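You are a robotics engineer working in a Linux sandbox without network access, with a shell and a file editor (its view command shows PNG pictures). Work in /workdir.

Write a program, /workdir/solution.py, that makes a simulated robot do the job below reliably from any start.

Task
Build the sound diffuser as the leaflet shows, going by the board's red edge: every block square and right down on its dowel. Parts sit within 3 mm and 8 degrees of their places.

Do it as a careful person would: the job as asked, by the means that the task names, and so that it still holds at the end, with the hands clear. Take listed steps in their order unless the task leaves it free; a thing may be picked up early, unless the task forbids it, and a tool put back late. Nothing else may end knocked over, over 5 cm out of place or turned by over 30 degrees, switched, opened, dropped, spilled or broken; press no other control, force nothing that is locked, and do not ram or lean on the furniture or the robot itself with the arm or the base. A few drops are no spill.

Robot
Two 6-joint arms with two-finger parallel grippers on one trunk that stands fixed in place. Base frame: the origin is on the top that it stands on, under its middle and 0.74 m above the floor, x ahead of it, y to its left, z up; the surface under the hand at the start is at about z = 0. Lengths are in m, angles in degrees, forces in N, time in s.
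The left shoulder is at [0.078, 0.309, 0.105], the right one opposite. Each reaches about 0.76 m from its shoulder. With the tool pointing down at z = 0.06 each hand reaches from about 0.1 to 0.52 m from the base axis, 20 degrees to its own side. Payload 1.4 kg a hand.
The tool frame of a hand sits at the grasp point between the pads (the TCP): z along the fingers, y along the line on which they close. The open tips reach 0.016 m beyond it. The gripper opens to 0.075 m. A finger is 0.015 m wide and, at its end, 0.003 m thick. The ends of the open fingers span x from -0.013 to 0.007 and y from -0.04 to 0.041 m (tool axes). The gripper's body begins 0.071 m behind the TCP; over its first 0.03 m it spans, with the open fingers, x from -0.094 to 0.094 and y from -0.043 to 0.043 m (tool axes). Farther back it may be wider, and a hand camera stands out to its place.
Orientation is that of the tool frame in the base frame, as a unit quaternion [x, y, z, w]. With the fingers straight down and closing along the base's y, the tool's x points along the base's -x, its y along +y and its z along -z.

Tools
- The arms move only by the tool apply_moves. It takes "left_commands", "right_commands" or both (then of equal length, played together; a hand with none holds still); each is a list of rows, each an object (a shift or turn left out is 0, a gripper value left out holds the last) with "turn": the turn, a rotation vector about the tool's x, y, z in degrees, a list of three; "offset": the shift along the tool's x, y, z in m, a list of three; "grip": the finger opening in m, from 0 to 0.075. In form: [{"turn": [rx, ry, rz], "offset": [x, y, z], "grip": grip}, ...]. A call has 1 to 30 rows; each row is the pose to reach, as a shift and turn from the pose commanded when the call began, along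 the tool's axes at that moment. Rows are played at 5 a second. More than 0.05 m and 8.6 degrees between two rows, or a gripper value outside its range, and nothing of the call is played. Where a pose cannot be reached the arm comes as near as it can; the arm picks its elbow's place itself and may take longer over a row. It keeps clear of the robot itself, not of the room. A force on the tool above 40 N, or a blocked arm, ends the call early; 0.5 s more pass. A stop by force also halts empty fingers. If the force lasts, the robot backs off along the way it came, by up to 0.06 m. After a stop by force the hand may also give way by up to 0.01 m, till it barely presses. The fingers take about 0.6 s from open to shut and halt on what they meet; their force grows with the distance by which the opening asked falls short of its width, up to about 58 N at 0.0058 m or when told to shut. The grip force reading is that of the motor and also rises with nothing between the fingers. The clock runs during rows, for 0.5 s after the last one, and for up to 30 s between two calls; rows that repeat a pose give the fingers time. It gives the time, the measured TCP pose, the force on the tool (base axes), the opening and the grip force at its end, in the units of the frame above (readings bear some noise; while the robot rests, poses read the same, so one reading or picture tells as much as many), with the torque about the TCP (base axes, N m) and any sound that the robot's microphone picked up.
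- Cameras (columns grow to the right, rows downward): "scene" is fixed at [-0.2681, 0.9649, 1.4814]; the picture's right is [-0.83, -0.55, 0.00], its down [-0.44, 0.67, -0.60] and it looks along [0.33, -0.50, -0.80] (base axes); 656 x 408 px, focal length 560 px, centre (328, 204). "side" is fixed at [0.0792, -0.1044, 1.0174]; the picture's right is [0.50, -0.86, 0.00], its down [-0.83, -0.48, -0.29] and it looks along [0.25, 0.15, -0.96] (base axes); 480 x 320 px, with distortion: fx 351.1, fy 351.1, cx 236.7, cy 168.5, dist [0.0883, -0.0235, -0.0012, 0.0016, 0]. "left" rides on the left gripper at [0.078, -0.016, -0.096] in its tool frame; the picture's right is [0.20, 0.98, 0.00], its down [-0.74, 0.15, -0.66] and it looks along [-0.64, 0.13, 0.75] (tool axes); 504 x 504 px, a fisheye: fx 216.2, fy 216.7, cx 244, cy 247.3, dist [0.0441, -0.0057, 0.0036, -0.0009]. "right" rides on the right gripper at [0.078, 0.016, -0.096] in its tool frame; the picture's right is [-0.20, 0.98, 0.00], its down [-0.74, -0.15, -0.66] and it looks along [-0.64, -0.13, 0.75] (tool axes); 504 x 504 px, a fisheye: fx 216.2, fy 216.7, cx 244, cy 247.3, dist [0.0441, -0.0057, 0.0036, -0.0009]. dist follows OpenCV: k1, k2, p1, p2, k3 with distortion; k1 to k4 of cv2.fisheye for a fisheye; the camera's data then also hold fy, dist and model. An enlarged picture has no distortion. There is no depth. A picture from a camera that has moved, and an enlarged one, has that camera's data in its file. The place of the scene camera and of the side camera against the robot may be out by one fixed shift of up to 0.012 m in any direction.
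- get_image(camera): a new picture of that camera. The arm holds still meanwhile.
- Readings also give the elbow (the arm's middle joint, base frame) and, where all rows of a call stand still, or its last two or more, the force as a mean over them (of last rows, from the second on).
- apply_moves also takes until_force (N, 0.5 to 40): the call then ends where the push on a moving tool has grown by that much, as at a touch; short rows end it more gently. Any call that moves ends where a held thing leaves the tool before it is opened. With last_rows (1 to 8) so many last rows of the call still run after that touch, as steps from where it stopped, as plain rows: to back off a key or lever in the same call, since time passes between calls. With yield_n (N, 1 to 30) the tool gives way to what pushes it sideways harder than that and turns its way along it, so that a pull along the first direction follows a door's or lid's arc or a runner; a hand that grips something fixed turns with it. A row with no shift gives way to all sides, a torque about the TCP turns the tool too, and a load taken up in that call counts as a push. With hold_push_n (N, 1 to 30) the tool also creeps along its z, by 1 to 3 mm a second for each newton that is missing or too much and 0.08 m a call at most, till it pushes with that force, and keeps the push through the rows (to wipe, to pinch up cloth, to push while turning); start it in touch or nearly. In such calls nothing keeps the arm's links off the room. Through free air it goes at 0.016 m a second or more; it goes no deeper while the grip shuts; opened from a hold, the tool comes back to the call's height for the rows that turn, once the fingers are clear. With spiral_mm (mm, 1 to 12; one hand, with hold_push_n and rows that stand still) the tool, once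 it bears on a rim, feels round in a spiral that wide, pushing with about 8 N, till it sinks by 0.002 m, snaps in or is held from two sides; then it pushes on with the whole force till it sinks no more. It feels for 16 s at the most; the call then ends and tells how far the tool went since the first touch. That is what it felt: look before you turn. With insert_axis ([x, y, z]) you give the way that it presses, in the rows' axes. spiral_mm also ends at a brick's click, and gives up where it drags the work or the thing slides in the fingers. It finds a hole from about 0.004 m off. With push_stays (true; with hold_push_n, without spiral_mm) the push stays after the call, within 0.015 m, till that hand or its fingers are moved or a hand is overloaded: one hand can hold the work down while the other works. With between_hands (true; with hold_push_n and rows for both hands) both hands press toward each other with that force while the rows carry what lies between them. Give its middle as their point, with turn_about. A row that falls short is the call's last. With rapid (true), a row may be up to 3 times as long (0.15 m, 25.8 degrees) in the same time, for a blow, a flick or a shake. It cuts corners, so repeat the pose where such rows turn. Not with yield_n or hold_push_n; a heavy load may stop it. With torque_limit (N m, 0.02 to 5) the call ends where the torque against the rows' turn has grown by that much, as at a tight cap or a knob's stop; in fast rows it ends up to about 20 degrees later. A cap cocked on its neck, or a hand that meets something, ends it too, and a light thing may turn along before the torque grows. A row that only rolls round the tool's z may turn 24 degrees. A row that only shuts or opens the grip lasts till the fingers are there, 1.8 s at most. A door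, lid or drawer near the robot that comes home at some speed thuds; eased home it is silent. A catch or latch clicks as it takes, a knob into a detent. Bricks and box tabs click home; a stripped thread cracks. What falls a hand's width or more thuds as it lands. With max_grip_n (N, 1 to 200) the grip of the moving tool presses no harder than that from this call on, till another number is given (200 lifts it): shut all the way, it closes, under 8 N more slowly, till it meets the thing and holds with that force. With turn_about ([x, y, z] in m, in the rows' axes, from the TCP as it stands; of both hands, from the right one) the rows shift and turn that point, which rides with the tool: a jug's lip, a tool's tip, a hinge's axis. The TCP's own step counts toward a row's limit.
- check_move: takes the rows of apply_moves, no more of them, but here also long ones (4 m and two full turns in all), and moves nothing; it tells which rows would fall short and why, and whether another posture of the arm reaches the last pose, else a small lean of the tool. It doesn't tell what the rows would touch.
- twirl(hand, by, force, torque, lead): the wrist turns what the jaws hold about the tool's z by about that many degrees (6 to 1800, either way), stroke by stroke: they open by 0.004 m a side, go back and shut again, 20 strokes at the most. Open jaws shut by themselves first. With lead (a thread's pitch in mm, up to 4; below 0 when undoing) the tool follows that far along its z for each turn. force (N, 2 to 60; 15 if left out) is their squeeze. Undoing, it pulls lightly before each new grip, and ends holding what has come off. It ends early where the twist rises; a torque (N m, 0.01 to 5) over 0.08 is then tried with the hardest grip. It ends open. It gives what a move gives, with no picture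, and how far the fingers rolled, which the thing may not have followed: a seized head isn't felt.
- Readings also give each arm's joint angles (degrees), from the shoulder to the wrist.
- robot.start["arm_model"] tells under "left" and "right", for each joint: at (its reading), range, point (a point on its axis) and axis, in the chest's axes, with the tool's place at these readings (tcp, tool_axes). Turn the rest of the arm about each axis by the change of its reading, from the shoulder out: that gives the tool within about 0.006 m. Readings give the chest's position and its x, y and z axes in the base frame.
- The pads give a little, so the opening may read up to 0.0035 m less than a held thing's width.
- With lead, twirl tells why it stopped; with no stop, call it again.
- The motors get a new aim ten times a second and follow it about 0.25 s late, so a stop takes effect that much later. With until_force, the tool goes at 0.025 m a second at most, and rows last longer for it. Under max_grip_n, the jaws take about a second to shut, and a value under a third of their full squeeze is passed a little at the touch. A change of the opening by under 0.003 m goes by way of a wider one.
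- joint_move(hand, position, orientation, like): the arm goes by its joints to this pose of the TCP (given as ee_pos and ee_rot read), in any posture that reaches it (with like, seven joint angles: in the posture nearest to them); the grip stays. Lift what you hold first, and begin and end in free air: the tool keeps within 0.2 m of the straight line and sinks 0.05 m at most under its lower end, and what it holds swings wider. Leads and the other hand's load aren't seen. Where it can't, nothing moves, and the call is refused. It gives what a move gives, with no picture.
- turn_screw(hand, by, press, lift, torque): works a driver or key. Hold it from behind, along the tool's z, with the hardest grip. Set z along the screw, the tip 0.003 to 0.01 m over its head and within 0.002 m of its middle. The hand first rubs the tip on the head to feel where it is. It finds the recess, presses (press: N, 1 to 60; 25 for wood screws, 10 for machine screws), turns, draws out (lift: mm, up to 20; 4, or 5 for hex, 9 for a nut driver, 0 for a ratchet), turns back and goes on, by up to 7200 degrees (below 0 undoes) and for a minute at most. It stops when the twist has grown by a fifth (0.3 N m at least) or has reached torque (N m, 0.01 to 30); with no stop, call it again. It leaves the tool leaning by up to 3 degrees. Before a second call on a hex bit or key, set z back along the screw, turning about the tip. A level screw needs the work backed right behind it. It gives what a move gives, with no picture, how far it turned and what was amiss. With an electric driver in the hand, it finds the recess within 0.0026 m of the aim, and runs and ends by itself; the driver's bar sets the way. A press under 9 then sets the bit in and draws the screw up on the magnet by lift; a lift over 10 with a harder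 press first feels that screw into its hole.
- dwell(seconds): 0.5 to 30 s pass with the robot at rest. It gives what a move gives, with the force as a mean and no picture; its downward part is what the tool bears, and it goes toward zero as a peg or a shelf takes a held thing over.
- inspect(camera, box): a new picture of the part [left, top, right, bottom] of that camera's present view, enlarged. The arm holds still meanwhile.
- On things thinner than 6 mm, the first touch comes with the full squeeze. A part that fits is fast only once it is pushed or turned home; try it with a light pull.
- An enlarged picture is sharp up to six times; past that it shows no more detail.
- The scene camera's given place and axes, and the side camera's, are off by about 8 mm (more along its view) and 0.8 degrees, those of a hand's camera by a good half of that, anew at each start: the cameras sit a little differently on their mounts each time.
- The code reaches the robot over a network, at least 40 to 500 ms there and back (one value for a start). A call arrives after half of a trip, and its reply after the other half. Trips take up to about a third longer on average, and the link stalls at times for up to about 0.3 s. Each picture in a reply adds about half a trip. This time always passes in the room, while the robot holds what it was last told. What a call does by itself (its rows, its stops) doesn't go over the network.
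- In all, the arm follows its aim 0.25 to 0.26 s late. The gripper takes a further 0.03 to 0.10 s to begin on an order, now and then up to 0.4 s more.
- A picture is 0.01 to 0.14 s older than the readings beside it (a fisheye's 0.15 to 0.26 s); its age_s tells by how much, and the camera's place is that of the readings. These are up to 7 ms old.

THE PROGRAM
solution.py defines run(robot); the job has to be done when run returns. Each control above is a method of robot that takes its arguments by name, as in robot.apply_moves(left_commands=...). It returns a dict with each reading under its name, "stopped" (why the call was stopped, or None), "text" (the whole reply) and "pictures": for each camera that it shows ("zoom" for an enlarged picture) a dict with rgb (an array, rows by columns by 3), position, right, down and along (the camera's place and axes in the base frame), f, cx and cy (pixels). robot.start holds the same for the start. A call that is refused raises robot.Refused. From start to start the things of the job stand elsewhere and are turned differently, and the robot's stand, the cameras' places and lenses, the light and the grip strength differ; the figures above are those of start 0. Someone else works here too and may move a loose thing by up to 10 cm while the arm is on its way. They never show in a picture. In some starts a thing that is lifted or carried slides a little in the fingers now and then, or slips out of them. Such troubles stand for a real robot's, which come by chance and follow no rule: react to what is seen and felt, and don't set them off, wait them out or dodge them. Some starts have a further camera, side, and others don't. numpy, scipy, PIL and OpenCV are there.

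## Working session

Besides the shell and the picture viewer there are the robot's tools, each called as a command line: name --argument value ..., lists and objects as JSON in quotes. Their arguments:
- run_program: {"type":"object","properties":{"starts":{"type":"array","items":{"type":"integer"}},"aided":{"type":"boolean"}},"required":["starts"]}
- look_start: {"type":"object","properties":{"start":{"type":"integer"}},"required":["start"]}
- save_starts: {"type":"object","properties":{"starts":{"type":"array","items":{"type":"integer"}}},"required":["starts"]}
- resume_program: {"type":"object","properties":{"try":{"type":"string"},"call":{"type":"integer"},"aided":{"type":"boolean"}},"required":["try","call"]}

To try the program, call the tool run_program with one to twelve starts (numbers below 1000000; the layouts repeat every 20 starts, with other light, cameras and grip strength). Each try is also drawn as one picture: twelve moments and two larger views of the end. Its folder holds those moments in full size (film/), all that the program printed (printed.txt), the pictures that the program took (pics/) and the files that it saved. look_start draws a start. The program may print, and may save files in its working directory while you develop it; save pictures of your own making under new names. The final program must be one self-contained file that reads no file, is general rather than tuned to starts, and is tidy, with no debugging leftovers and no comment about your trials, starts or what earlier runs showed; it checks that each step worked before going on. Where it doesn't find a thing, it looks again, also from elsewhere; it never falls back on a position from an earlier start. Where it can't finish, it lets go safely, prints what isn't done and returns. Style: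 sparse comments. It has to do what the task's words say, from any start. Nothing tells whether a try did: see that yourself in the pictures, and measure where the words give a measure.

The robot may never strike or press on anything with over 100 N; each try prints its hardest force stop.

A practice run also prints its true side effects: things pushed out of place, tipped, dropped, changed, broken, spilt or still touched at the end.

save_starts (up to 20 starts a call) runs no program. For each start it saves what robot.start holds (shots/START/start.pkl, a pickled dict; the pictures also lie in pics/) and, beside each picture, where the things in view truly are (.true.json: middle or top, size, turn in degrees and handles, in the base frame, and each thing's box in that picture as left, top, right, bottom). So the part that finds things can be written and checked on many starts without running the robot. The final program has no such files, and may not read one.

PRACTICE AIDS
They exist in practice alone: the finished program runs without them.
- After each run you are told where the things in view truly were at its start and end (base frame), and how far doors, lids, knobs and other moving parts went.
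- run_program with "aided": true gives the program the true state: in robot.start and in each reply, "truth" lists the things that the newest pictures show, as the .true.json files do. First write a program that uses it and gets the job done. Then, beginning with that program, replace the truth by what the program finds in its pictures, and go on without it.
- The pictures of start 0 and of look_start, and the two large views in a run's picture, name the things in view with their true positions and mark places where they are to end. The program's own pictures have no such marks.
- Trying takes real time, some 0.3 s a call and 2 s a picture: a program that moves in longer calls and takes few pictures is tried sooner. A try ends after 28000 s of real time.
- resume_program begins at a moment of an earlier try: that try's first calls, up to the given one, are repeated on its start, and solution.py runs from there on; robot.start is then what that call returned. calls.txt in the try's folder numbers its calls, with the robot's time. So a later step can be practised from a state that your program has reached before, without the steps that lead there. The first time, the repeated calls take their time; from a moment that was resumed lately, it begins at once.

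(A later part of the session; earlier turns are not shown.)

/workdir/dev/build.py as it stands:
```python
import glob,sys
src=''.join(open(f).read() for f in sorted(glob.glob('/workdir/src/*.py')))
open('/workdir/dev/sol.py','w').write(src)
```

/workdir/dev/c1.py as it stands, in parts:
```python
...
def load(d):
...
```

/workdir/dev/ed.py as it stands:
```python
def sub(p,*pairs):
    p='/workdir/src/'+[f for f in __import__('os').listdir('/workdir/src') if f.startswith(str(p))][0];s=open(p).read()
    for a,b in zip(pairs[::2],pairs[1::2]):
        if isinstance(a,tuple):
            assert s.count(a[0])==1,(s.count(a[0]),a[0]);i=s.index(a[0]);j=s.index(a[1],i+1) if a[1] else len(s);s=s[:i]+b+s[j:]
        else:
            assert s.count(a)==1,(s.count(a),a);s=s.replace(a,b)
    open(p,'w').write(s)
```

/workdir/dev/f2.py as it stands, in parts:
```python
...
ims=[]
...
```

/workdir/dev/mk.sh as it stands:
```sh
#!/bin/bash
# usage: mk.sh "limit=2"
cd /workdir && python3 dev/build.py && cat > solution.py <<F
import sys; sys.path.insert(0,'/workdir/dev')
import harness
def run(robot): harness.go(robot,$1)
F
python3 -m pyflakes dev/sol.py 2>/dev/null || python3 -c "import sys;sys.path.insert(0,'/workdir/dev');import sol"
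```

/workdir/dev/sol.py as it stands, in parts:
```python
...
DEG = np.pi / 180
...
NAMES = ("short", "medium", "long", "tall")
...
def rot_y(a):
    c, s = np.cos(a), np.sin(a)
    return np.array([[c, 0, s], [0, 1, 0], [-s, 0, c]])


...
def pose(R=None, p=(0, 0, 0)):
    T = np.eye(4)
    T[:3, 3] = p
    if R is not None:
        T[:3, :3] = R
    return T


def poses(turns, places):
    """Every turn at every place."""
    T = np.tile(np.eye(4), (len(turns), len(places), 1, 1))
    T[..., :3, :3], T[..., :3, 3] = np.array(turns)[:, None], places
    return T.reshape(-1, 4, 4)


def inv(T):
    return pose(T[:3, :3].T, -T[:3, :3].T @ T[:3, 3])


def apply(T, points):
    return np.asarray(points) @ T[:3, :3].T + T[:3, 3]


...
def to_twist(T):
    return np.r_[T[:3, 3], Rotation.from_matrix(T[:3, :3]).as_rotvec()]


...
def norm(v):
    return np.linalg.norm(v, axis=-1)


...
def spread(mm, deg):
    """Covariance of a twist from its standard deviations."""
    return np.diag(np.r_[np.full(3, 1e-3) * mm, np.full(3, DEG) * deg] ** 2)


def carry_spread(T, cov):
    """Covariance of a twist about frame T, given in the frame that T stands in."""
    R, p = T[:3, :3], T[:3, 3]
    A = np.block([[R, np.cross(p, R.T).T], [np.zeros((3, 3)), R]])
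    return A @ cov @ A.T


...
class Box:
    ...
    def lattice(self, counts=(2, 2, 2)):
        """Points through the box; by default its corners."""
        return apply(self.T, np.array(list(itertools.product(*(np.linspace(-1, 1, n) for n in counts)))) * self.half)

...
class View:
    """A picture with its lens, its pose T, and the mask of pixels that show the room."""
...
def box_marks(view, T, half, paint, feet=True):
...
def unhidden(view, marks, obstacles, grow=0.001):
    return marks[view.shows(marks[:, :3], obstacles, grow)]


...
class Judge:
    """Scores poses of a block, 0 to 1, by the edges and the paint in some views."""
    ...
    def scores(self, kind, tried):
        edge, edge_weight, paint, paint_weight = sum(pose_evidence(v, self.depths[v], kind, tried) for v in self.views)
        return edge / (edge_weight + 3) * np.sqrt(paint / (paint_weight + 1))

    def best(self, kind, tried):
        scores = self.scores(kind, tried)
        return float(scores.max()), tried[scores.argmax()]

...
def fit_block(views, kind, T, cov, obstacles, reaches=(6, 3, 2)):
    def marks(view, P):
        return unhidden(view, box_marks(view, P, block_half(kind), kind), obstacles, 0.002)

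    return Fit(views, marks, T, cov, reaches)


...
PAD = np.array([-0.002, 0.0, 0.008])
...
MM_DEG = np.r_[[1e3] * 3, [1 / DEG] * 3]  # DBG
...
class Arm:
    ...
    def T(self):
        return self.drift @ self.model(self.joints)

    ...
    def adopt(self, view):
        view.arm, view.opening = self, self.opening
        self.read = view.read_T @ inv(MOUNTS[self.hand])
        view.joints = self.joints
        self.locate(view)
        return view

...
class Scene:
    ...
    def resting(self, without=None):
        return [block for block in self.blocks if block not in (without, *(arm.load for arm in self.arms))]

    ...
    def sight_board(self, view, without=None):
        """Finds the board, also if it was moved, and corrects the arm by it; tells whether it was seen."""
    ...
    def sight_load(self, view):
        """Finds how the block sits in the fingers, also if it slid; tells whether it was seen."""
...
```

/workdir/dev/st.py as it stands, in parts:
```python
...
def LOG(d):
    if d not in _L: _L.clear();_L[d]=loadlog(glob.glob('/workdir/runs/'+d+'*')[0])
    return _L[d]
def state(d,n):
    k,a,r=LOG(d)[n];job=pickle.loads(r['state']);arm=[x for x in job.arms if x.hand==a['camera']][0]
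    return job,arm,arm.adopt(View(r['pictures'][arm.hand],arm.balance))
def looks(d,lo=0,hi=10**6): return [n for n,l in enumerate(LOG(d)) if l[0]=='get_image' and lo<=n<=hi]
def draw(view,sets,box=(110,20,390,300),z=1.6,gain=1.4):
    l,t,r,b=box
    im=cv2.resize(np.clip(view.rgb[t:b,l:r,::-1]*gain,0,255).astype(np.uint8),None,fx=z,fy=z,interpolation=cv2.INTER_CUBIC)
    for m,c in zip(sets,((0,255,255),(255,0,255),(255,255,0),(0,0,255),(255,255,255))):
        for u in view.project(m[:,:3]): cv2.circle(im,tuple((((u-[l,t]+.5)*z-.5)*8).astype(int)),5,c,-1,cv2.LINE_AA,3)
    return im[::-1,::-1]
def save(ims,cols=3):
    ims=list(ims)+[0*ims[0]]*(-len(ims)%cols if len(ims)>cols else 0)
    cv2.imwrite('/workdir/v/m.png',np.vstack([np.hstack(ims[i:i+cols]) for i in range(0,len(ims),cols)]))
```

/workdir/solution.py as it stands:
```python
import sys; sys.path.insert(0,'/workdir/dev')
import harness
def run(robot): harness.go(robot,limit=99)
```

```bash
cd /workdir/runs; awk '/call 245/{p=1} p{print; if(/placed/) exit}' 018_start49/dbg.txt | cut -c1-130;  awk '/call 422/{p=1} p{print; if(/placed/) exit}' 018_start49/dbg.txt | cut -c1-130
```

```text
left long [0.315 0.321 0.045] 0 20 (3, 2) -76 20 merit 0.94 friction 1.3 call 245
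    block 0.59 0.96/78 [ 0.8 -0.1 -0.8]
    gripped 0.0372 [-0.3  0.2 -0.1  0.   0.2  0.3]
    board 0.98/328 [ 0.2 -1.   0.2 -0.   0.   0. ]
    load 0.65/69 [-0.5 -0.1  0.2 -0.2  0.2 -0.1]
    load again 0.70/46 [ 8.1 -0.7 -2.8  0.  21.9 -0. ]
    hover    [-3.1  7.4 82.6] [ 0.1 21.9 -0.2] [ 1.7 -2.2  1.5]
    rim      [-0.5  0.9 60.4] [0.1 0.3 0.2] [ 1.5 -1.2  1.5]
    STOP left stopped in row 6 (left hand): the force on the tool changed by as much as was asked; the commanded pose now lies on 
    between  [-1.9 -1.4 48.2] [-0.3 -0.4 -0.5] [-4.7  3.  -0.5]
    board 0.91/393 [ 1.4 -0.5 -0.1 -0.1  0.1 -0.3]
    load 0.68/46 [-0.   0.5  0.3  0.1 -0.   0. ]
    load again 0.77/73 [ 0.6  0.3 -1.   0.2 -3.9  0. ]
    board 0.96/342 [ 0.  -0.6  0.2 -0.1  0.   0.1]
    load 0.66/73 [ 0.1  0.2 -0.   0.2  0.   0. ]
    load again 0.72/46 [-0.2  0.2  0.2  0.3 -0.4  0. ]
    hover    [ 2.4  0.6 82.1] [ 0.3 -0.4  0.1] [-0.8  0.9 -1.1]
    rim      [-0.2  0.3 57.9] [-0.1  0.2 -0. ] [0.6 0.8 0.2]
    STOP left stopped in row 5 (left hand): the force on the tool changed by as much as was asked; the commanded pose now lies on 
    between  [-1.6 -1.1 48.6] [-0.2 -0.1 -0. ] [-2.9  2.5  1.1]
    board 0.92/388 [-0.3  0.1 -0.5 -0.   0.1 -0. ]
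    load 0.67/73 [ 0.  -0.  -0.3  0.1  0.1  0.1]
    load again 0.71/45 [ 0.6 -0.2  0.4  0.1  4.4 -0. ]
    board 0.95/333 [-0.5  1.4  0.2 -0.1  0.   0.3]
    load 0.78/72 [ 0.2 -0.  -0.2  0.2 -0.1  0. ]
    load again 0.78/72 [ 0.1 -0.  -0.2  0.2 -0.4  0. ]
    hover    [ 0.3 -1.5 82.3] [0.5 0.  0. ] [-1.4  0.4 -2.2]
    rim      [ 0.6  1.4 58.5] [-0.1  0.3  0.1] [-5.4  1.4 -3.4]
    between  [ 0.4  0.5 19.4] [0.1 0.2 0. ] [0.6 0.2 2.7]
    board 0.93/414 [ 1.  -0.9 -0.2  0.   0.1 -0.2]
    load 0.61/53 [-0.3  0.2  0.2  0.1  0.1  0. ]
    load again 0.64/53 [-1.2  0.3 -0.1  0.1 -1.   0. ]
    dowel    [-0.3  0.8 17.3] [ 0.   0.4 -0.2] [-2.1  1.5 -1.5]
    STOP left stopped in row 4 (left hand): the force on the tool changed by as much as was asked; the commanded pose now lies on 
    home     [-0.7  0.6 16. ] [ 0.2 -0.3  0.3] [-2.   1.8  0.5]
    dowel    [-0.4  2.6 17. ] [-0.1  0.4  0.1] [-3.2  1.1 -2.1]
    STOP left stopped in row 5 (left hand): the force on the tool changed by as much as was asked; the commanded pose now lies on 
    home     [-1.8  0.6 15.5] [-0.1 -0.7 -0.1] [-1.7  1.7  0.3]
    dowel    [ 0.3 -1.2 16.6] [-0.   0.6 -0.2] [0.7 0.3 0. ]
    STOP left stopped in row 4 (left hand): the force on the tool changed by as much as was asked; the commanded pose now lies on 
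    home     [-1.8 -0.4 15.7] [-0.3  0.2 -0. ] [-2.9  2.5  0.8]
    dowel    [ 2.7  0.8 17.5] [-0.  -0.2  0.1] [ 1.7 -1.9  0.3]
    STOP left stopped in row 5 (left hand): the force on the tool changed by as much as was asked; the commanded pose now lies on 
    home     [ 1.5 -1.2 15.6] [-0.1 -0.5  0.1] [-3.4  3.2 -0.3]
    dowel    [-1.5 -0.3 16.9] [ 0.3  0.2 -0.3] [ 1.8 -1.  -2.3]
    STOP left stopped in row 5 (left hand): the force on the tool changed by as much as was asked; the commanded pose now lies on 
    home     [-0.6 -2.3 14.7] [ 0.5 -0.7 -0.2] [-2.7  1.2 -0.5]
    board 0.94/334 [-1.   1.   0.1 -0.   0.   0.2]
    load 0.67/72 [-0.3 -0.6  0.  -0.1  0.1  0. ]
    load again 0.80/75 [-6.4  0.   0.8 -0.1  1.   0. ]
    hover    [-2.8  6.2 83.8] [ 0.   1.4 -0.1] [-1.7 -0.5 -1.6]
    rim      [ 0.2  0.4 59.7] [-0.   0.2  0. ] [ 2.3 -1.3  2.3]
    between  [-0.3  1.4 18.8] [-0.1  0.3  0.1] [ 0.4 -0.4  0.5]
    board 0.93/407 [ 0.5 -0.1  0.3 -0.   0.1 -0.1]
    load 0.62/56 [-0.3 -0.   0.2 -0.1  0.1  0. ]
    load again 0.67/42 [ 2.  -0.3  0.9 -0.1  5.  -0.1]
    dowel    [-0.8  1.5 16.9] [-0.1  0.5  0.2] [-3.9  2.6  0.1]
    home     [  4.4 -17.   12.1] [-0.1 -4.4 -0.8] [-3.1  3.5 17.3]
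    dowel    [ 4.3 -7.  22.7] [ 0.6 -2.  -0.6] [ 1.4 -5.8 -0.4]
    STOP left stopped in row 8 (left hand): the force on the tool changed by as much as was asked; the commanded pose now lies on 
    home     [  5.6 -11.4  13.7] [ 0.6 -3.9 -0.8] [-2.6  1.   0.1]
    dowel    [ 5.2 -7.  20.8] [ 0.8 -1.2 -0.3] [ 3.3 -3.8 -1. ]
    STOP left stopped in row 7 (left hand): the force on the tool changed by as much as was asked; the commanded pose now lies on 
    home     [  5.  -12.1  13.3] [ 0.4 -3.3 -0.8] [-3.5  1.1 -0.7]
    dowel    [ 6.  -6.  22.2] [ 0.5 -1.5 -0.4] [-0.8 -4.1 -1.4]
    STOP left stopped in row 8 (left hand): the force on the tool changed by as much as was asked; the commanded pose now lies on 
    home     [  6.8 -12.   13.8] [ 0.7 -3.9 -0.7] [-3.9  1.7  0. ]
    dowel    [ 4.  -6.6 21.8] [ 0.9 -1.4 -0.4] [ 2.6 -5.   1.5]
    STOP left stopped in row 7 (left hand): the force on the tool changed by as much as was asked; the commanded pose now lies on 
    home     [  3.3 -12.9  13.3] [ 0.6 -3.9 -0.9] [-3.1  1.  -0.6]
    dowel    [ 4.2 -5.1 22.8] [ 0.4 -1.9 -0.6] [ 3.4 -7.3  0.4]
    home     [ 4.4 -6.6  9.9] [ 0.5 -3.3 -0.2] [-0.9 -0.1 19.3]
    dowel    [ 2.8 -3.8 18.8] [ 0.3 -0.1 -0.1] [ 1.9 -5.  -0.3]
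    STOP left stopped in row 7 (left hand): the force on the tool changed by as much as was asked; the commanded pose now lies on 
    home     [  3.4 -12.   11.3] [ 0.3 -2.8 -0.4] [-2.3  1.   1.5]
    board 0.92/335 [-1.6  0.1  0.  -0.1 -0.   0.4]
    load 0.58/74 [-0.7 -0.7  1.9 -0.2  0.1 -0. ]
    load again 1.00/56 [-11.7   0.2   0.5  -0.4   3.8  -0.1]
    hover    [-4.7 13.6 83.3] [-0.6  4.7 -0.4] [-3.   0.4 -2. ]
    rim      [-0.6  1.3 58.4] [-0.   0.5 -0. ] [0.9 0.2 0.8]
    between  [-0.3  0.9 19.1] [0.1 0.4 0. ] [ 3.9 -1.7  1. ]
    board 0.93/380 [ 0.4 -1.  -0.9 -0.1  0.1 -0.1]
    load 0.97/34 [ 0.6  0.1 -0.   0.1 -0.1 -0. ]
    dowel    [ 0.4  0.4 18.5] [ 0.1 -0.   0.2] [0.  0.5 0.3]
    home     [ 0.8 -2.8  0.1] [-0.2 -0.8  0.1] [-0.4  1.5  9. ]
    board 0.91/341 [-0.1  1.1  1.4  0.1 -0.1  0.1]
    placed 0.91/72 [ 0.5 -0.1  0.2  0.  -0.   0.8]
left tall [0.388 0.397 0.058] 3 38 (0, 1) -75 38 merit 0.74 friction 1.3 call 422
    block 0.58 0.95/91 [ 0.6 -2.4 -0. ]
    gripped 0.0372 [ 0.5  0.6 -0.4  0.1 -0.2 -0.2]
    board 0.95/272 [ 0.6 -1.8  0.1 -0.  -0.1 -0.4]
    load 0.86/87 [ 0.6  0.2 -0.8  0.   0.4 -0.1]
    hover    [  2.    1.2 131.5] [0.1 0.9 0.5] [-0.2 -0.1 -1.9]
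    rim      [ -0.2   0.4 108.1] [-0.   0.2  0. ] [-0.9  0.2 -1.9]
    between  [ 0.5 -1.3 20.4] [ 0.2 -0.3 -0.5] [1.7 0.2 0.3]
    board 0.94/243 [ 0.2  0.7  0.4  0.1 -0.1  0.1]
    load 0.87/87 [-0.3 -0.   0.3  0.1  0.1  0.1]
    dowel    [-0.2 -0.9 17.7] [-0.  -0.3  0. ] [-0.2 -1.   0.5]
    STOP left stopped in row 4 (left hand): the force on the tool changed by as much as was asked; the commanded pose now lies on 
    home     [-1.2 -1.4 14.6] [-0.3 -0.5  0.1] [-1.6  0.5 -1.9]
    board 0.92/276 [-0.8  0.3 -0.4 -0.  -0.   0.1]
    load 0.95/88 [-0.9 -0.1 -0.4 -0.1  0.4 -0.1]
    hover    [  0.1   0.7 132.5] [ 0.1  0.3 -0.4] [-1.8 -0.3 -2.3]
    rim      [ -0.    1.  108.8] [ 0.1  0.2 -0. ] [ 2.5 -1.3  3. ]
    between  [-0.2  0.6 19.3] [-0.   0.2 -0. ] [1.  0.  0.5]
    board 0.95/240 [ 0.4  0.1  0.7  0.  -0.2  0. ]
    load 0.93/87 [-0.5 -0.1 -0.1  0.  -0.1  0.1]
    dowel    [-0.1  0.3 17.8] [-0.   0.2  0. ] [1.1 0.9 0.4]
    home     [ 1.6 -5.7  0.4] [ 0.1 -1.2 -0.3] [1.4 0.7 7. ]
    board 0.96/324 [-0.6  0.4  0.   0.   0.1  0.1]
    placed 0.98/97 [-0.6  0.3  0.7  0.1 -0.3  0.1]
```

```bash
cd /workdir/dev; cat f1.py f2.py; cat > g3.py <<'E'
from st import *
d=sys.argv[1];ims=[]
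for n in looks(d,int(sys.argv[2]),int(sys.argv[3])):
    job,arm,view=state(d,n)
    if not arm.load: continue
    job.sight_board(view)
    tool=view.T@inv(arm.mount)
    tr=LOG(d)[n][2]['truth']
    B=[t for t in tr if 'board' in t['name']][0]
    near=min((t for t in tr if 'block' in t['name']),key=lambda t:norm(np.array(t['centre'])-(tool@arm.hold)[:3,3]))
    m0=box_marks(view,tool@arm.hold,arm.load.half,arm.load.kind)
    job.sight_load(view)
    m1=unhidden(view,box_marks(view,tool@arm.hold,arm.load.half,arm.load.kind),job.resting())
    print(n,'true in tool',apply(inv(tool),near['centre'])*1e3,'est',arm.hold[:3,3]*1e3,np.arctan2(arm.hold[0,2],-arm.hold[2,2])/DEG,{k:v for k,v in near.items() if k not in('centre','box','name')})
    ims.append(draw(view,[m0[::3],m1],box=(140,40,380,320),z=1.7))
save(ims[:8],4)
E
python3 g3.py 018_start49 245 330 | grep true
```

```text
from st import *
ims=[]
for a in sys.argv[1:]:
    d,n,k=a.split(':');n=int(n);k=int(k);job,arm,view=state(d,n)
    if arm.load and arm.load.kind==k: b=arm.load;b.T=arm.T@arm.hold
    else:
        F=[(fit_block([view],k,b.T,spread(2.5,(1,1,3)),job.resting(b)),b) for b in job.resting() if b.kind==k and norm(view.eye-b.middle)<.25]
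        b=min([x for x in F if x[0].count>30],key=lambda x:x[0].support)[1]
    if b.cell: job.sight_board(view,b)
    f=fit_block([view],k,b.T,spread(2.5,(1,1,3)),job.resting(b))
    print(d,n,f.support,f.count,f.twist*MM_DEG)
    u=view.project(b.middle).astype(int).clip(70,430);box=(u[0]-70,u[1]-70,u[0]+70,u[1]+70)
    m=unhidden(view,box_marks(view,f.T,b.half,k),job.resting(b),.002)
    J,o,w=f._measure(view,m,2);good=(w*(abs(o)<1)).max(1)>.25
    ims+=[draw(view,[m[good],m[~good]],box,2.2,1.5)]
    view.rgb=np.dstack([view.paint[k]*120]*3);ims.append(draw(view,[],box,2.2,2))
save(ims,4)
from st import *
ims=[]
d=sys.argv[1]
for n in looks(d,int(sys.argv[2]),int(sys.argv[3]))[:9]:
    job,arm,view=state(d,n);print(n,end=' ')
    S=[np.vstack([unhidden(view,box_marks(view,b.T,b.half,b.kind),job.resting(b)) for b in job.resting()]+[np.zeros((0,10))])]
    if arm.load: S.append(box_marks(view,arm.T@arm.hold,arm.load.half,0))
    ims+=[draw(view,S,(100,20,400,300),1.3,1.3)]
save(ims,3)
254 true in tool [ 7.1 -7.6 28.1] est [-2.5 -0.7 30.8] -41.917114588352156 {'size': [0.038, 0.038, 0.08], 'yaw': -166.0, 'tilt': 3, 'foot_top_z': [0.099, 0.181]}
257 true in tool [ 7.7 -7.6 26.3] est [-2.3 -0.4 31.9] -38.057461351433226 {'size': [0.038, 0.038, 0.08], 'yaw': -166.0, 'tilt': 25, 'foot_top_z': [0.061, 0.15]}
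260 true in tool [ 8.4 -6.5 26. ] est [-2.3 -0.2 31.6] -37.62290486418882 {'size': [0.038, 0.038, 0.08], 'yaw': -166.0, 'tilt': 21, 'foot_top_z': [0.096, 0.185]}
264 true in tool [ 7.8 -6.4 26.6] est [-2.1 -0.2 31.9] -37.7167075259587 {'size': [0.038, 0.038, 0.08], 'yaw': -166.0, 'tilt': 21, 'foot_top_z': [0.063, 0.152]}
267 true in tool [ 8.2 -8.  27.1] est [-2.2 -0.3 32.1] -37.604446125421575 {'size': [0.038, 0.038, 0.08], 'yaw': -166.0, 'tilt': 20, 'foot_top_z': [0.097, 0.186]}
270 true in tool [ 8.7 -7.1 26.1] est [-2.  -0.1 31.8] -37.67489092161665 {'size': [0.038, 0.038, 0.08], 'yaw': -166.0, 'tilt': 20, 'foot_top_z': [0.034, 0.123]}
291 true in tool [10.2 -8.1 25.1] est [ 2.6 -0.1 27.3] -38.640156374514326 {'size': [0.038, 0.038, 0.08], 'yaw': -166.0, 'tilt': 14, 'foot_top_z': [0.099, 0.186]}
294 true in tool [10.3 -8.6 24.8] est [ 2.7 -0.1 26.9] -38.784156718841196 {'size': [0.038, 0.038, 0.08], 'yaw': -166.0, 'tilt': 15, 'foot_top_z': [0.034, 0.121]}
325 true in tool [14.5 -7.8 17.1] est [11.6  0.  19.1] -42.60767664631788 {'size': [0.038, 0.038, 0.08], 'yaw': -166.0, 'tilt': 4, 'foot_top_z': [0.102, 0.186]}
328 true in tool [15.5 -7.6 16.7] est [11.1  0.2 19.5] -42.55543438135518 {'size': [0.038, 0.038, 0.08], 'yaw': -165.0, 'tilt': 0, 'foot_top_z': [0.04, 0.12]}
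```

View /workdir/v/m.png

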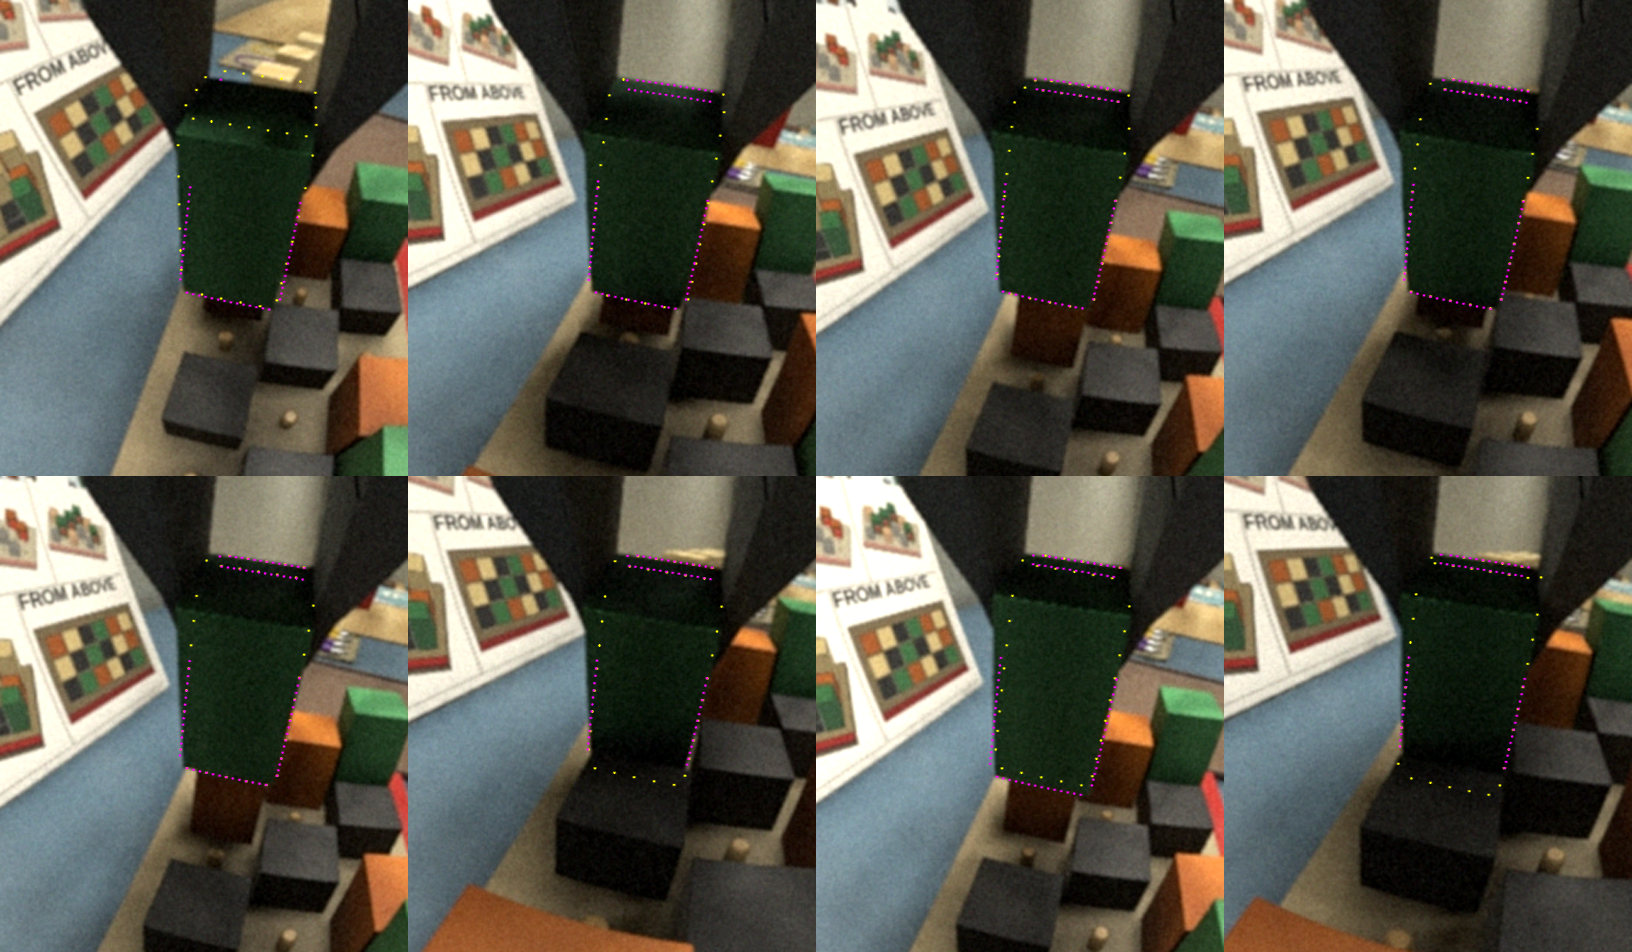

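```bash
cd /workdir/dev; cat > g4.py <<'E'
from st import *
import io,contextlib
d='018_start49'
for n in (254,260,291):
    job,arm,view=state(d,n)
    with contextlib.redirect_stdout(io.StringIO()): job.sight_board(view)
    if n==254: H=arm.hold
    kind,others=arm.load.kind,job.resting();tool=view.T@inv(arm.mount)
    def fit_from(hold, mm, deg, reaches):
        cov = carry_spread(inv(hold) @ pose(p=PAD), spread((mm, 0.8, mm), (0.4, deg, 0.4)))
        return fit_block([view], kind, tool @ hold, cov, others, reaches)
    J=Judge([view],others)
    for a in range(-32,13,4):
        slides = poses([rot_y(a * DEG)], Box(pose(p=PAD), (0.016, 0, 0.02)).lattice((17, 1, 21)))
        s,T=J.best(kind,tool@slides@pose(p=-PAD)@H)
        f=fit_from(inv(tool)@T,3,3,(6,3,2))
        print(n,a,'%.2f'%s,to_twist(inv(tool@H)@T)*MM_DEG,'%.2f/%d'%(f.support,f.count),to_twist(inv(tool@H)@f.T)*MM_DEG,'%.2f'%J.scores(kind,f.T[None])[0])
E
python3 g4.py
```

```text
254 -32 0.33 [ 11.8   0.   -2.7  -0.  -32.    0. ] 0.57/60 [ 10.3  -0.8  -1.5  -0.1 -32.4   0. ] 0.33
254 -28 0.33 [ 13.3   0.   -4.6  -0.  -28.   -0. ] 0.59/53 [ 12.8  -0.1  -3.8  -0.1 -29.   -0. ] 0.30
254 -24 0.32 [  9.5  -0.   -3.9  -0.  -24.    0. ] 0.53/57 [ 11.9  -0.2  -4.8  -0.1 -25.   -0.1] 0.34
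254 -20 0.37 [  3.9  -0.   -3.9  -0.  -20.   -0. ] 0.60/61 [  2.6  -0.8  -2.4  -0.2 -19.7  -0. ] 0.40
254 -16 0.43 [  0.1  -0.   -3.2  -0.  -16.   -0. ] 0.57/63 [ -0.1  -0.2  -2.3  -0.1 -14.8   0. ] 0.48
254 -12 0.48 [  3.3  -0.   -4.   -0.  -12.   -0. ] 0.61/66 [  0.5  -0.2  -3.2   0.1 -10.8   0. ] 0.49
254 -8 0.49 [-0.5 -0.  -3.  -0.  -8.  -0. ] 0.78/67 [-0.6 -0.1 -3.3  0.3 -4.3 -0. ] 0.56
254 -4 0.59 [ 0.8  0.  -4.4 -0.  -4.  -0. ] 0.90/67 [ 0.2  0.1 -3.7  0.1 -3.  -0.1] 0.57
254 0 0.50 [ 2.1 -0.  -5.6  0.   0.   0. ] 0.90/67 [ 0.3  0.1 -3.8  0.1 -2.9 -0.1] 0.57
254 4 0.48 [ 5.2  0.  -6.1  0.   4.   0. ] 0.66/71 [ 4.3  0.1 -5.   0.2  4.1  0. ] 0.52
254 8 0.52 [ 5.8  0.  -5.3  0.   8.   0. ] 0.67/71 [ 6.1 -0.2 -5.3  0.3  8.3 -0. ] 0.54
254 12 0.48 [ 4.5  0.  -5.1  0.  12.   0. ] 0.69/71 [ 6.2 -0.1 -5.4  0.3  8.4 -0. ] 0.54
260 -32 0.34 [ 11.8   0.   -2.7  -0.  -32.   -0. ] 0.58/59 [ 10.5  -0.5  -1.5   0.  -32.5  -0. ] 0.35
260 -28 0.36 [ 13.3  -0.   -4.6  -0.  -28.   -0. ] 0.58/59 [ 10.   -0.4  -2.8  -0.1 -28.6   0.1] 0.34
260 -24 0.35 [ 12.1  -0.   -5.1  -0.  -24.   -0. ] 0.58/56 [ 10.    0.1  -4.4   0.1 -23.7   0. ] 0.34
260 -20 0.35 [  5.8  -0.   -3.2  -0.  -20.   -0. ] 0.57/61 [  5.7   0.   -3.8  -0.1 -18.9  -0. ] 0.38
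260 -16 0.35 [  7.1   0.   -4.9  -0.  -16.   -0. ] 0.68/63 [  4.1  -0.   -4.5  -0.3 -12.4  -0.1] 0.39
260 -12 0.43 [  3.3   0.   -4.   -0.  -12.   -0. ] 0.64/65 [  1.7   0.3  -3.7  -0.2 -10.8  -0. ] 0.42
260 -8 0.49 [ 0.2  0.  -4.9 -0.  -8.  -0. ] 0.68/70 [-2.9  0.6 -2.2 -0.2 -7.3 -0.1] 0.43
260 -4 0.55 [ 0.8 -0.  -4.4 -0.  -4.  -0. ] 0.93/68 [ 0.9  0.2 -3.9  0.  -2.3 -0.1] 0.62
260 0 0.54 [ 2.1  0.  -5.6  0.   0.   0. ] 0.94/68 [ 0.9  0.2 -3.9  0.  -2.2 -0.1] 0.62
260 4 0.47 [ 5.2  0.  -6.1  0.   4.   0. ] 0.76/71 [ 4.3  0.1 -5.   0.3  3.9  0. ] 0.52
260 8 0.50 [ 5.8  0.  -5.3  0.   8.   0. ] 0.69/71 [ 6.3 -0.1 -5.3  0.3  8.5 -0. ] 0.51
260 12 0.47 [ 9.7  0.  -7.5  0.  12.   0. ] 0.70/70 [ 6.8 -0.1 -5.4  0.2  9.5 -0. ] 0.51
291 -32 0.34 [ 11.8   0.   -2.7  -0.  -32.    0. ] 0.66/59 [ 10.9  -0.2  -2.7  -0.1 -29.7  -0.1] 0.35
291 -28 0.35 [ 13.3   0.   -4.6  -0.  -28.    0. ] 0.70/55 [ 10.9  -0.   -3.8  -0.1 -26.7  -0. ] 0.36
291 -24 0.36 [ 12.1  -0.   -5.1  -0.  -24.   -0. ] 0.70/55 [ 10.9  -0.1  -3.8  -0.1 -26.7  -0. ] 0.35
291 -20 0.34 [  5.8   0.   -3.2  -0.  -20.   -0. ] 0.62/62 [  2.5   0.   -2.4  -0.1 -19.3   0.1] 0.33
291 -16 0.37 [  0.1   0.   -3.2  -0.  -16.    0. ] 0.63/65 [ -0.7   0.   -1.8  -0.3 -15.9  -0. ] 0.36
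291 -12 0.42 [  3.3   0.   -4.   -0.  -12.    0. ] 0.69/64 [  3.   -0.2  -4.   -0.3 -12.2   0.1] 0.43
291 -8 0.43 [-3.1  0.  -1.8 -0.  -8.  -0. ] 0.72/66 [-0.8  0.2 -2.9 -0.2 -7.6  0. ] 0.42
291 -4 0.55 [-4.3  0.  -2.  -0.  -4.   0. ] 0.69/72 [-5.   0.3 -1.4 -0.3 -1.4 -0.1] 0.51
291 0 0.57 [-3.8  0.  -1.4  0.   0.   0. ] 0.99/73 [-2.   0.1 -2.3 -0.1  4.  -0. ] 0.65
291 4 0.63 [ 0.1  0.  -3.7  0.   4.  -0. ] 0.99/72 [-1.9  0.2 -2.4 -0.1  4.1 -0. ] 0.65
291 8 0.53 [ 0.7  0.  -2.9  0.   8.   0. ] 0.92/74 [-1.1  0.2 -2.4 -0.2  6.5  0. ] 0.55
291 12 0.51 [ 2.   0.  -3.9  0.  12.   0. ] 0.81/73 [ 0.7  0.1 -2.4  0.  11.2  0. ] 0.51
```

```bash
cd /workdir/dev; cat > g5.py <<'E'
from st import *
import io,contextlib
out=[]
rng=np.random.default_rng(0)
for d in sorted(x.split('/')[-1] for a in('015','016','018') for x in glob.glob('/workdir/runs/%s*'%a)):
    try: ls=looks(d)
    except Exception as e: print(d,e);continue
    for n in ls:
        if rng.random()>.5: continue
        k,a,r=LOG(d)[n]
        job=pickle.loads(r['state'])
        if any(x.load for x in job.arms): out.append((d,n,a['camera'],r['state'],r['pictures'][a['camera']]))
pickle.dump(out,open('/tmp/loads.pkl','wb'));print(len(out))
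E
python3 g5.py
cat > g6.py <<'E'
from st import *
import io,contextlib
D=pickle.load(open('/tmp/loads.pkl','rb'));rng=np.random.default_rng(1);R=[];t0=time.time()
for d,n,h,st,pic in D:
    job=pickle.loads(st);arm=[x for x in job.arms if x.hand==h][0];view=arm.adopt(View(pic,arm.balance))
    with contextlib.redirect_stdout(io.StringIO()):
        job.sight_board(view);H0=arm.hold;job.sight_load(view);H=arm.hold
        f=fit_block([view],arm.load.kind,view.T@inv(arm.mount)@H,spread(.3,.2),job.resting(),(2,))
        foot=np.array([0,0,-arm.load.half[2]]);z=apply(view.T@inv(arm.mount)@H,foot)[2]
        big=rng.random()<.5
        sl=np.array([rng.uniform(-4,4),0,rng.uniform(0,16 if big else 6)])*1e-3;a=rng.uniform(-1,1)*(10 if big else 4)
        arm.hold=pose(p=PAD)@pose(rot_y(a*DEG))@pose(p=-PAD)@H@pose(p=sl)
        ok=job.sight_load(view)
    e=(apply(inv(H)@arm.hold,foot)-foot)*1e3
    R.append((arm.load.kind,z>.05,f.support,norm(e[:2]),abs(e[2]),ok))
    if (norm(e[:2])>2.5 or not ok) and z>.05: print(d,n,NAMES[arm.load.kind],'z %.0f sup %.2f/%d'%(z*1e3,f.support,f.count),sl*1e3,round(a),e,to_twist(inv(H)@arm.hold)[4]/DEG//1,ok)
R=np.array(R)
for hi in(1,0):
  for k in range(4):
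    r=R[(R[:,0]==k)&(R[:,1]==hi)]
    if len(r): print('hover' if hi else 'low',NAMES[k],len(r),'lateral pct',np.percentile(r[:,3],[50,90,97]),'>2.5:',(r[:,3]>2.5).sum(),'z',np.percentile(r[:,4],[50,90,97]))
print(time.time()-t0)
E
python3 g6.py | tail -40
```

```text
360
015_start26 116 short z 66 sup 0.96/51 [2.3 0.  4.9] -1 [ 1.9 -5.   3.5] -1.0 True
015_start27 248 long z 114 sup 0.83/70 [ 2.1  0.  11.2] -7 [-10.1   0.    4.7] 23.0 True
015_start28 109 short z 62 sup 1.00/53 [ 3.8  0.  10. ] 4 [3.6 3.5 4. ] 0.0 True
016_start33 99 short z 63 sup 1.00/52 [-3.3  0.  10.1] 2 [-3.2 18.5 -0.6] -1.0 True
016_start33 117 short z 64 sup 0.98/45 [ 2.5  0.  12.6] 8 [ 2.5 -0.9 12.6] -1.0 False
016_start33 331 tall z 135 sup 0.97/84 [-3.   0.   4.8] 3 [-5.2 -1.   5.6] 2.0 True
016_start34 150 medium z 85 sup 1.00/51 [ 3.7  0.  11.1] 7 [-0.  -6.6  0.7] 0.0 True
016_start35 209 medium z 62 sup 0.99/63 [ 1.7  0.  15.4] 5 [-1.   0.  15.3] 5.0 False
016_start35 317 tall z 92 sup 0.93/84 [-2.9  0.   4.8] 1 [-3.4  0.5  3.2] 1.0 True
016_start36 168 medium z 60 sup 1.00/64 [-3.2  0.  14.5] 5 [-4.2 -0.   1.7] 9.0 True
016_start36 290 tall z 135 sup 0.94/87 [3.8 0.  4.4] 3 [-3.8  0.6  4.2] 3.0 True
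018_start48 269 long z 105 sup 0.97/74 [-2.1  0.  14.2] -8 [0.  7.5 3.7] -1.0 True
018_start49 264 long z 70 sup 0.67/72 [3.2 0.  4.5] 10 [-4.5 -0.   0.8] 8.0 True
018_start55 208 medium z 105 sup 0.98/55 [2.8 0.  9.7] 10 [ -0.1 -15.4   8.6] 0.0 True
018_start64 90 short z 80 sup 1.00/48 [2.3 0.  4.1] 3 [  4.  -14.4   8.6] 0.0 True
018_start64 141 short z 80 sup 0.96/47 [-3.8  0.   4.3] -2 [-4.2  9.6 10.2] 0.0 True
018_start64 220 medium z 106 sup 0.98/57 [-3.2  0.   5.6] -3 [-2.8 -0.1  0.9] 6.0 True
018_start64 296 long z 125 sup 0.86/73 [ 3.   0.  12.2] -1 [-3.1  0.1  1. ] 5.0 True
018_start64 348 tall z 129 sup 0.99/73 [-0.   0.   5.1] -7 [-0.  -9.   5.7] -1.0 False
018_start78 54 short z 63 sup 1.00/48 [-0.9  0.   3.9] -2 [  6.1  -0.5 -14.1] 24.0 True
018_start78 143 short z 79 sup 0.91/53 [-3.1  0.   3.8] -9 [-3.  -0.2  3. ] -1.0 True
018_start78 324 tall z 154 sup 0.94/72 [-1.1  0.   7.8] 9 [-7.1  2.2  7. ] 3.0 True
hover short 44 lateral pct [ 0.3  5.3 13.6] >2.5: 8 z [ 0.1  3.9 11.9]
hover medium 33 lateral pct [0.2 2.6 7. ] >2.5: 4 z [0.1 0.9 8.9]
hover long 42 lateral pct [0.3 2.4 6.8] >2.5: 4 z [0.1 1.3 4.5]
hover tall 50 lateral pct [0.2 2.4 6.4] >2.5: 5 z [0.1 2.6 5.6]
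low short 52 lateral pct [0.3 1.8 2.9] >2.5: 2 z [0.1 1.2 9.3]
low medium 37 lateral pct [0.1 1.3 6.8] >2.5: 3 z [0.1 2.1 6.1]
low long 48 lateral pct [ 0.7  8.4 12. ] >2.5: 13 z [ 0.2 10.9 15.2]
low tall 54 lateral pct [0.8 5.5 7.7] >2.5: 18 z [ 0.3  6.2 10.9]
77.90176725387573
```

```bash
cd /workdir/dev; python3 - <<'E'
s=open('g6.py').read()
s=s.replace("pose(p=-PAD)@H@pose(p=sl)","pose(p=-PAD+F@sl)@H").replace("        big=","        F=np.c_[np.cross([0,1,0],H[:3,2]),[0,1,0],H[:3,2]]\n        big=")
s=s.replace("e=(apply(inv(H)@arm.hold,foot)-foot)*1e3","e=(apply(arm.hold,foot)-apply(H,foot))@F*1e3").replace("to_twist(inv(H)@arm.hold)[4]","to_twist(arm.hold@inv(H))[4]").replace("z>.05","n not in LOW[d]")
s=s.replace("D=pickle","import collections;LOW=collections.defaultdict(set)\nD=pickle").replace("        big=","        if z<.048: LOW[d].add(n)\n        big=",1)
open('g6.py','w').write(s)
E
python3 g6.py | tail -30
cat > e.py <<'E'
from ed import sub
sub(4,("""            slides = poses([rot_y""","""        if fit.support > 0.6:
            arm.hold"""),'''            judge, shifts = Judge([view], others), Box(pose(p=PAD), (0.016, 0, 0.02)).lattice((17, 1, 21))
            ranked = []
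            for a in range(-36, 37, 3):
                score, T = judge.best(kind, tool @ poses([rot_y(a * DEG)], shifts) @ pose(p=-PAD) @ arm.hold)
                ranked.append((score - 0.005 * abs(a), inv(tool) @ T))
            holds = [arm.hold] + [hold for _, hold in sorted(ranked, key=lambda r: -r[0])[:7]]
            slid = max((fit_from(hold, 3, 3, reaches) for hold in holds for reaches in ((6, 3, 2), (3, 2))), key=worth)
            print("    load again %.2f/%d" % (slid.support, slid.count), (to_twist(inv(tool @ arm.hold) @ slid.T) * MM_DEG).round(1))  # DBG
            if worth(slid) > worth(fit) + 0.04:
                fit = slid
''','''        fit = fit_from(arm.hold, 1.2, 0.3, (5, 3, 2))
''','''        def worth(fit):
            turn = norm(to_twist(inv(tool @ arm.hold) @ fit.T)[3:]) / DEG
            return fit.support + 0.7 * judge.scores(kind, fit.T[None])[0] - 0.007 * turn

        fit = fit_from(arm.hold, 1.2, 0.3, (5, 3, 2))
''')
E
python3 e.py; python3 build.py; python3 g6.py | tail -30
```

```text
015_start27 248 long z 114 sup 0.83/70 [ 2.1  0.  11.2] -7 [-10.1   0.    4.7] 23.0 True
016_start33 331 tall z 135 sup 0.97/84 [-3.   0.   4.8] 3 [-5.2 -1.   5.6] 2.0 True
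016_start35 209 medium z 62 sup 0.99/63 [ 1.7  0.  15.4] 5 [-1.   0.  15.3] 5.0 False
016_start35 317 tall z 92 sup 0.93/84 [-2.9  0.   4.8] 1 [-3.4  0.5  3.2] 1.0 True
016_start36 168 medium z 60 sup 1.00/64 [-3.2  0.  14.5] 5 [-4.2 -0.   1.7] 9.0 True
016_start36 290 tall z 135 sup 0.94/87 [3.8 0.  4.4] 3 [-3.8  0.6  4.2] 3.0 True
018_start49 264 long z 70 sup 0.67/72 [3.2 0.  4.5] 10 [-4.5 -0.   0.8] 8.0 True
018_start64 220 medium z 106 sup 0.98/57 [-3.2  0.   5.6] -3 [-2.8 -0.1  0.9] 6.0 True
018_start64 296 long z 125 sup 0.86/73 [ 3.   0.  12.2] -1 [-3.1  0.1  1. ] 5.0 True
018_start64 348 tall z 129 sup 0.99/73 [-0.   0.   5.1] -7 [ 9.  -0.   5.7] -7.0 False
018_start78 54 short z 63 sup 1.00/48 [-0.9  0.   3.9] -2 [  6.1  -0.4 -14.1] 24.0 True
018_start78 143 short z 79 sup 0.91/53 [-3.1  0.   3.8] -9 [-3.7  0.1  4.8] -4.0 True
018_start78 324 tall z 154 sup 0.94/72 [-1.1  0.   7.8] 9 [-7.1  2.1  7. ] 3.0 True
hover short 47 lateral pct [0.3 1.1 3. ] >2.5: 2 z [0.1 1.3 4.3]
hover medium 33 lateral pct [0.1 1.5 2.8] >2.5: 2 z [0.1 0.8 2.3]
hover long 42 lateral pct [0.2 2.  4.2] >2.5: 3 z [0.1 0.7 2.3]
hover tall 50 lateral pct [0.2 2.4 6.4] >2.5: 5 z [0.1 2.6 5.6]
low short 49 lateral pct [0.2 1.2 2.1] >2.5: 1 z [0.1 0.8 3.1]
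low medium 37 lateral pct [0.  0.9 1.4] >2.5: 1 z [0.  0.4 4.9]
low long 48 lateral pct [ 0.4  8.4 10.9] >2.5: 11 z [ 0.2  8.1 11.1]
low tall 54 lateral pct [0.8 6.6 8.8] >2.5: 20 z [ 0.3  8.2 12.4]
76.40900611877441
016_start58 353 tall z 137 sup 0.87/86 [ 0.1  0.  12.4] 6 [-4.   0.6  3. ] 5.0 True
018_start49 260 long z 102 sup 0.73/71 [2.5 0.  2.6] 2 [4.6 0.4 0.8] -17.0 True
018_start49 267 long z 103 sup 0.78/72 [-1.9  0.   5.4] 0 [6.4 0.3 0.5] -20.0 True
hover short 47 lateral pct [0.2 1.  1.2] >2.5: 0 z [0.1 0.5 0.7]
hover medium 33 lateral pct [0.1 0.5 1.1] >2.5: 0 z [0.1 0.3 0.3]
hover long 42 lateral pct [0.1 0.7 3.7] >2.5: 2 z [0.1 0.5 0.6]
hover tall 50 lateral pct [0.1 1.  2.2] >2.5: 1 z [0.1 0.5 1.6]
low short 49 lateral pct [0.3 1.1 1.7] >2.5: 1 z [0.1 0.8 2.7]
low medium 37 lateral pct [0.1 0.6 1. ] >2.5: 0 z [0.1 0.2 0.4]
low long 48 lateral pct [0.3 2.1 4.1] >2.5: 3 z [0.1 1.  7.5]
low tall 54 lateral pct [0.5 1.9 3.1] >2.5: 4 z [0.1 1.1 7.7]
122.00180435180664
```

```bash
cd /workdir/dev; cat > e.py <<'E'
from ed import sub
sub(4,("    def sight_load(self, view):","    def sight_block"),'''    def sight_load(self, view):
        """Finds how the block sits in the fingers, also if it slid; tells whether it was seen."""
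        arm, kind, others = view.arm, view.arm.load.kind, self.resting()
        tool, judge = view.T @ inv(arm.mount), Judge([view], others)

        def fit_from(T, mm, deg, reaches):
            cov = carry_spread(inv(T) @ tool @ pose(p=PAD), spread((mm, 0.8, mm), (0.4, deg, 0.4)))
            return judge.fit(kind, T, cov, reaches)

        def worth(fit):
            turn = norm(to_twist(inv(tool @ arm.hold) @ fit.T)[3:]) / DEG
            return fit.support + 0.7 * judge.scores(kind, fit.T[None])[0] - 0.007 * turn

        fit = fit_from(tool @ arm.hold, 1.2, 0.3, (5, 3, 2))
        print("    load %.2f/%d" % (fit.support, fit.count), (fit.twist * MM_DEG).round(1))  # DBG
        if fit.support < 0.85 or abs(fit.twist[3:]).max() > 0.7 * DEG or norm(fit.twist[:3]) > 0.003:
            shifts, ranked = Box(pose(p=PAD), (0.016, 0, 0.02)).lattice((17, 1, 21)), [(1, tool @ arm.hold)]
            for turn in range(-36, 37, 3):
                score, T = judge.best(kind, tool @ poses([rot_y(turn * DEG)], shifts) @ pose(p=-PAD) @ arm.hold)
                ranked.append((score - 0.005 * abs(turn), T))
            slid = max((fit_from(T, 3, 3, reaches) for _, T in sorted(ranked, key=lambda r: -r[0])[:8]
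                        for reaches in ((6, 3, 2), (3, 2))), key=worth)
            print("    load again %.2f/%d %.2f" % (slid.support, slid.count, worth(slid) - worth(fit)), (to_twist(inv(tool @ arm.hold) @ slid.T) * MM_DEG).round(1))  # DBG
            if worth(slid) > worth(fit) + 0.04:
                fit = slid
        if fit.support > 0.6:
            arm.hold = inv(tool) @ fit.T
        return fit.support > 0.6

''')
E
python3 e.py; python3 build.py; cat > g7.py <<'E'
from st import *
import io,contextlib
D=pickle.load(open('/tmp/loads.pkl','rb'));R=[]
for d,n,h,st,pic in D:
    job=pickle.loads(st);arm=[x for x in job.arms if x.hand==h][0];view=arm.adopt(View(pic,arm.balance))
    with contextlib.redirect_stdout(io.StringIO()) as o:
        job.sight_board(view);H0=arm.hold;ok=job.sight_load(view);H=arm.hold
    foot=np.array([0,0,-arm.load.half[2]]);z=apply(view.T@inv(arm.mount)@H,foot)[2]
    F=np.c_[np.cross([0,1,0],H[:3,2]),[0,1,0],H[:3,2]]
    e=(apply(H,foot)-apply(H0,foot))@F*1e3
    if norm(e[:2])>(1.5 if z<.048 else 3) or not ok: print(d,n,NAMES[arm.load.kind],'z %.0f'%(z*1e3),e,' '.join(l.split('[')[0].strip() for l in o.getvalue().split('\n') if 'load' in l))
E
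python3 g7.py
```

```text
015_start26 309 tall z 115 [-12.3  -0.    0.3] load 0.58/90 load again 1.00/71 0.54
015_start26 334 tall z 105 [-7.8 -0.3  1.1] load 0.69/98 load again 0.98/87 0.43
016_start35 317 tall z 92 [-3.4  0.1  2.3] load 0.94/84 load again 0.94/84 0.00
016_start36 60 short z 45 [ 1.7 -0.2  1.1] load 1.00/54
016_start36 299 tall z 38 [-1.7 -0.1 -0.2] load 0.82/42 load again 0.96/42 0.22
016_start39 225 long z 85 [-3.7  0.1  1. ] load 0.81/85 load again 0.92/61 0.04
018_start48 340 tall z 129 [-3.7 -0.2  0.2] load 0.96/91 load again 1.00/64 0.11
018_start49 264 long z 70 [ 6.3  0.2 -2.3] load 0.67/73 load again 0.95/68 0.21
018_start49 325 long z 105 [-15.4  -0.2  -0.6] load 0.58/74 load again 1.00/69 0.63
018_start64 296 long z 124 [ 4.9  0.6 -3.7] load 0.80/74 load again 0.94/74 0.25
018_start64 299 long z 41 [ 2.  -0.2 -1. ] load 0.78/71 load again 0.93/72 0.20
018_start78 344 tall z 35 [ 3.6 -1.4 -3.3] load 0.64/51 load again 1.00/50 0.44
```

```bash
cd /workdir && dev/mk.sh "hook={'p':(.3,.2,.25,.4),'rows':(1,7),'max':5,'board':0.12}"
```

```text
(no output)
```

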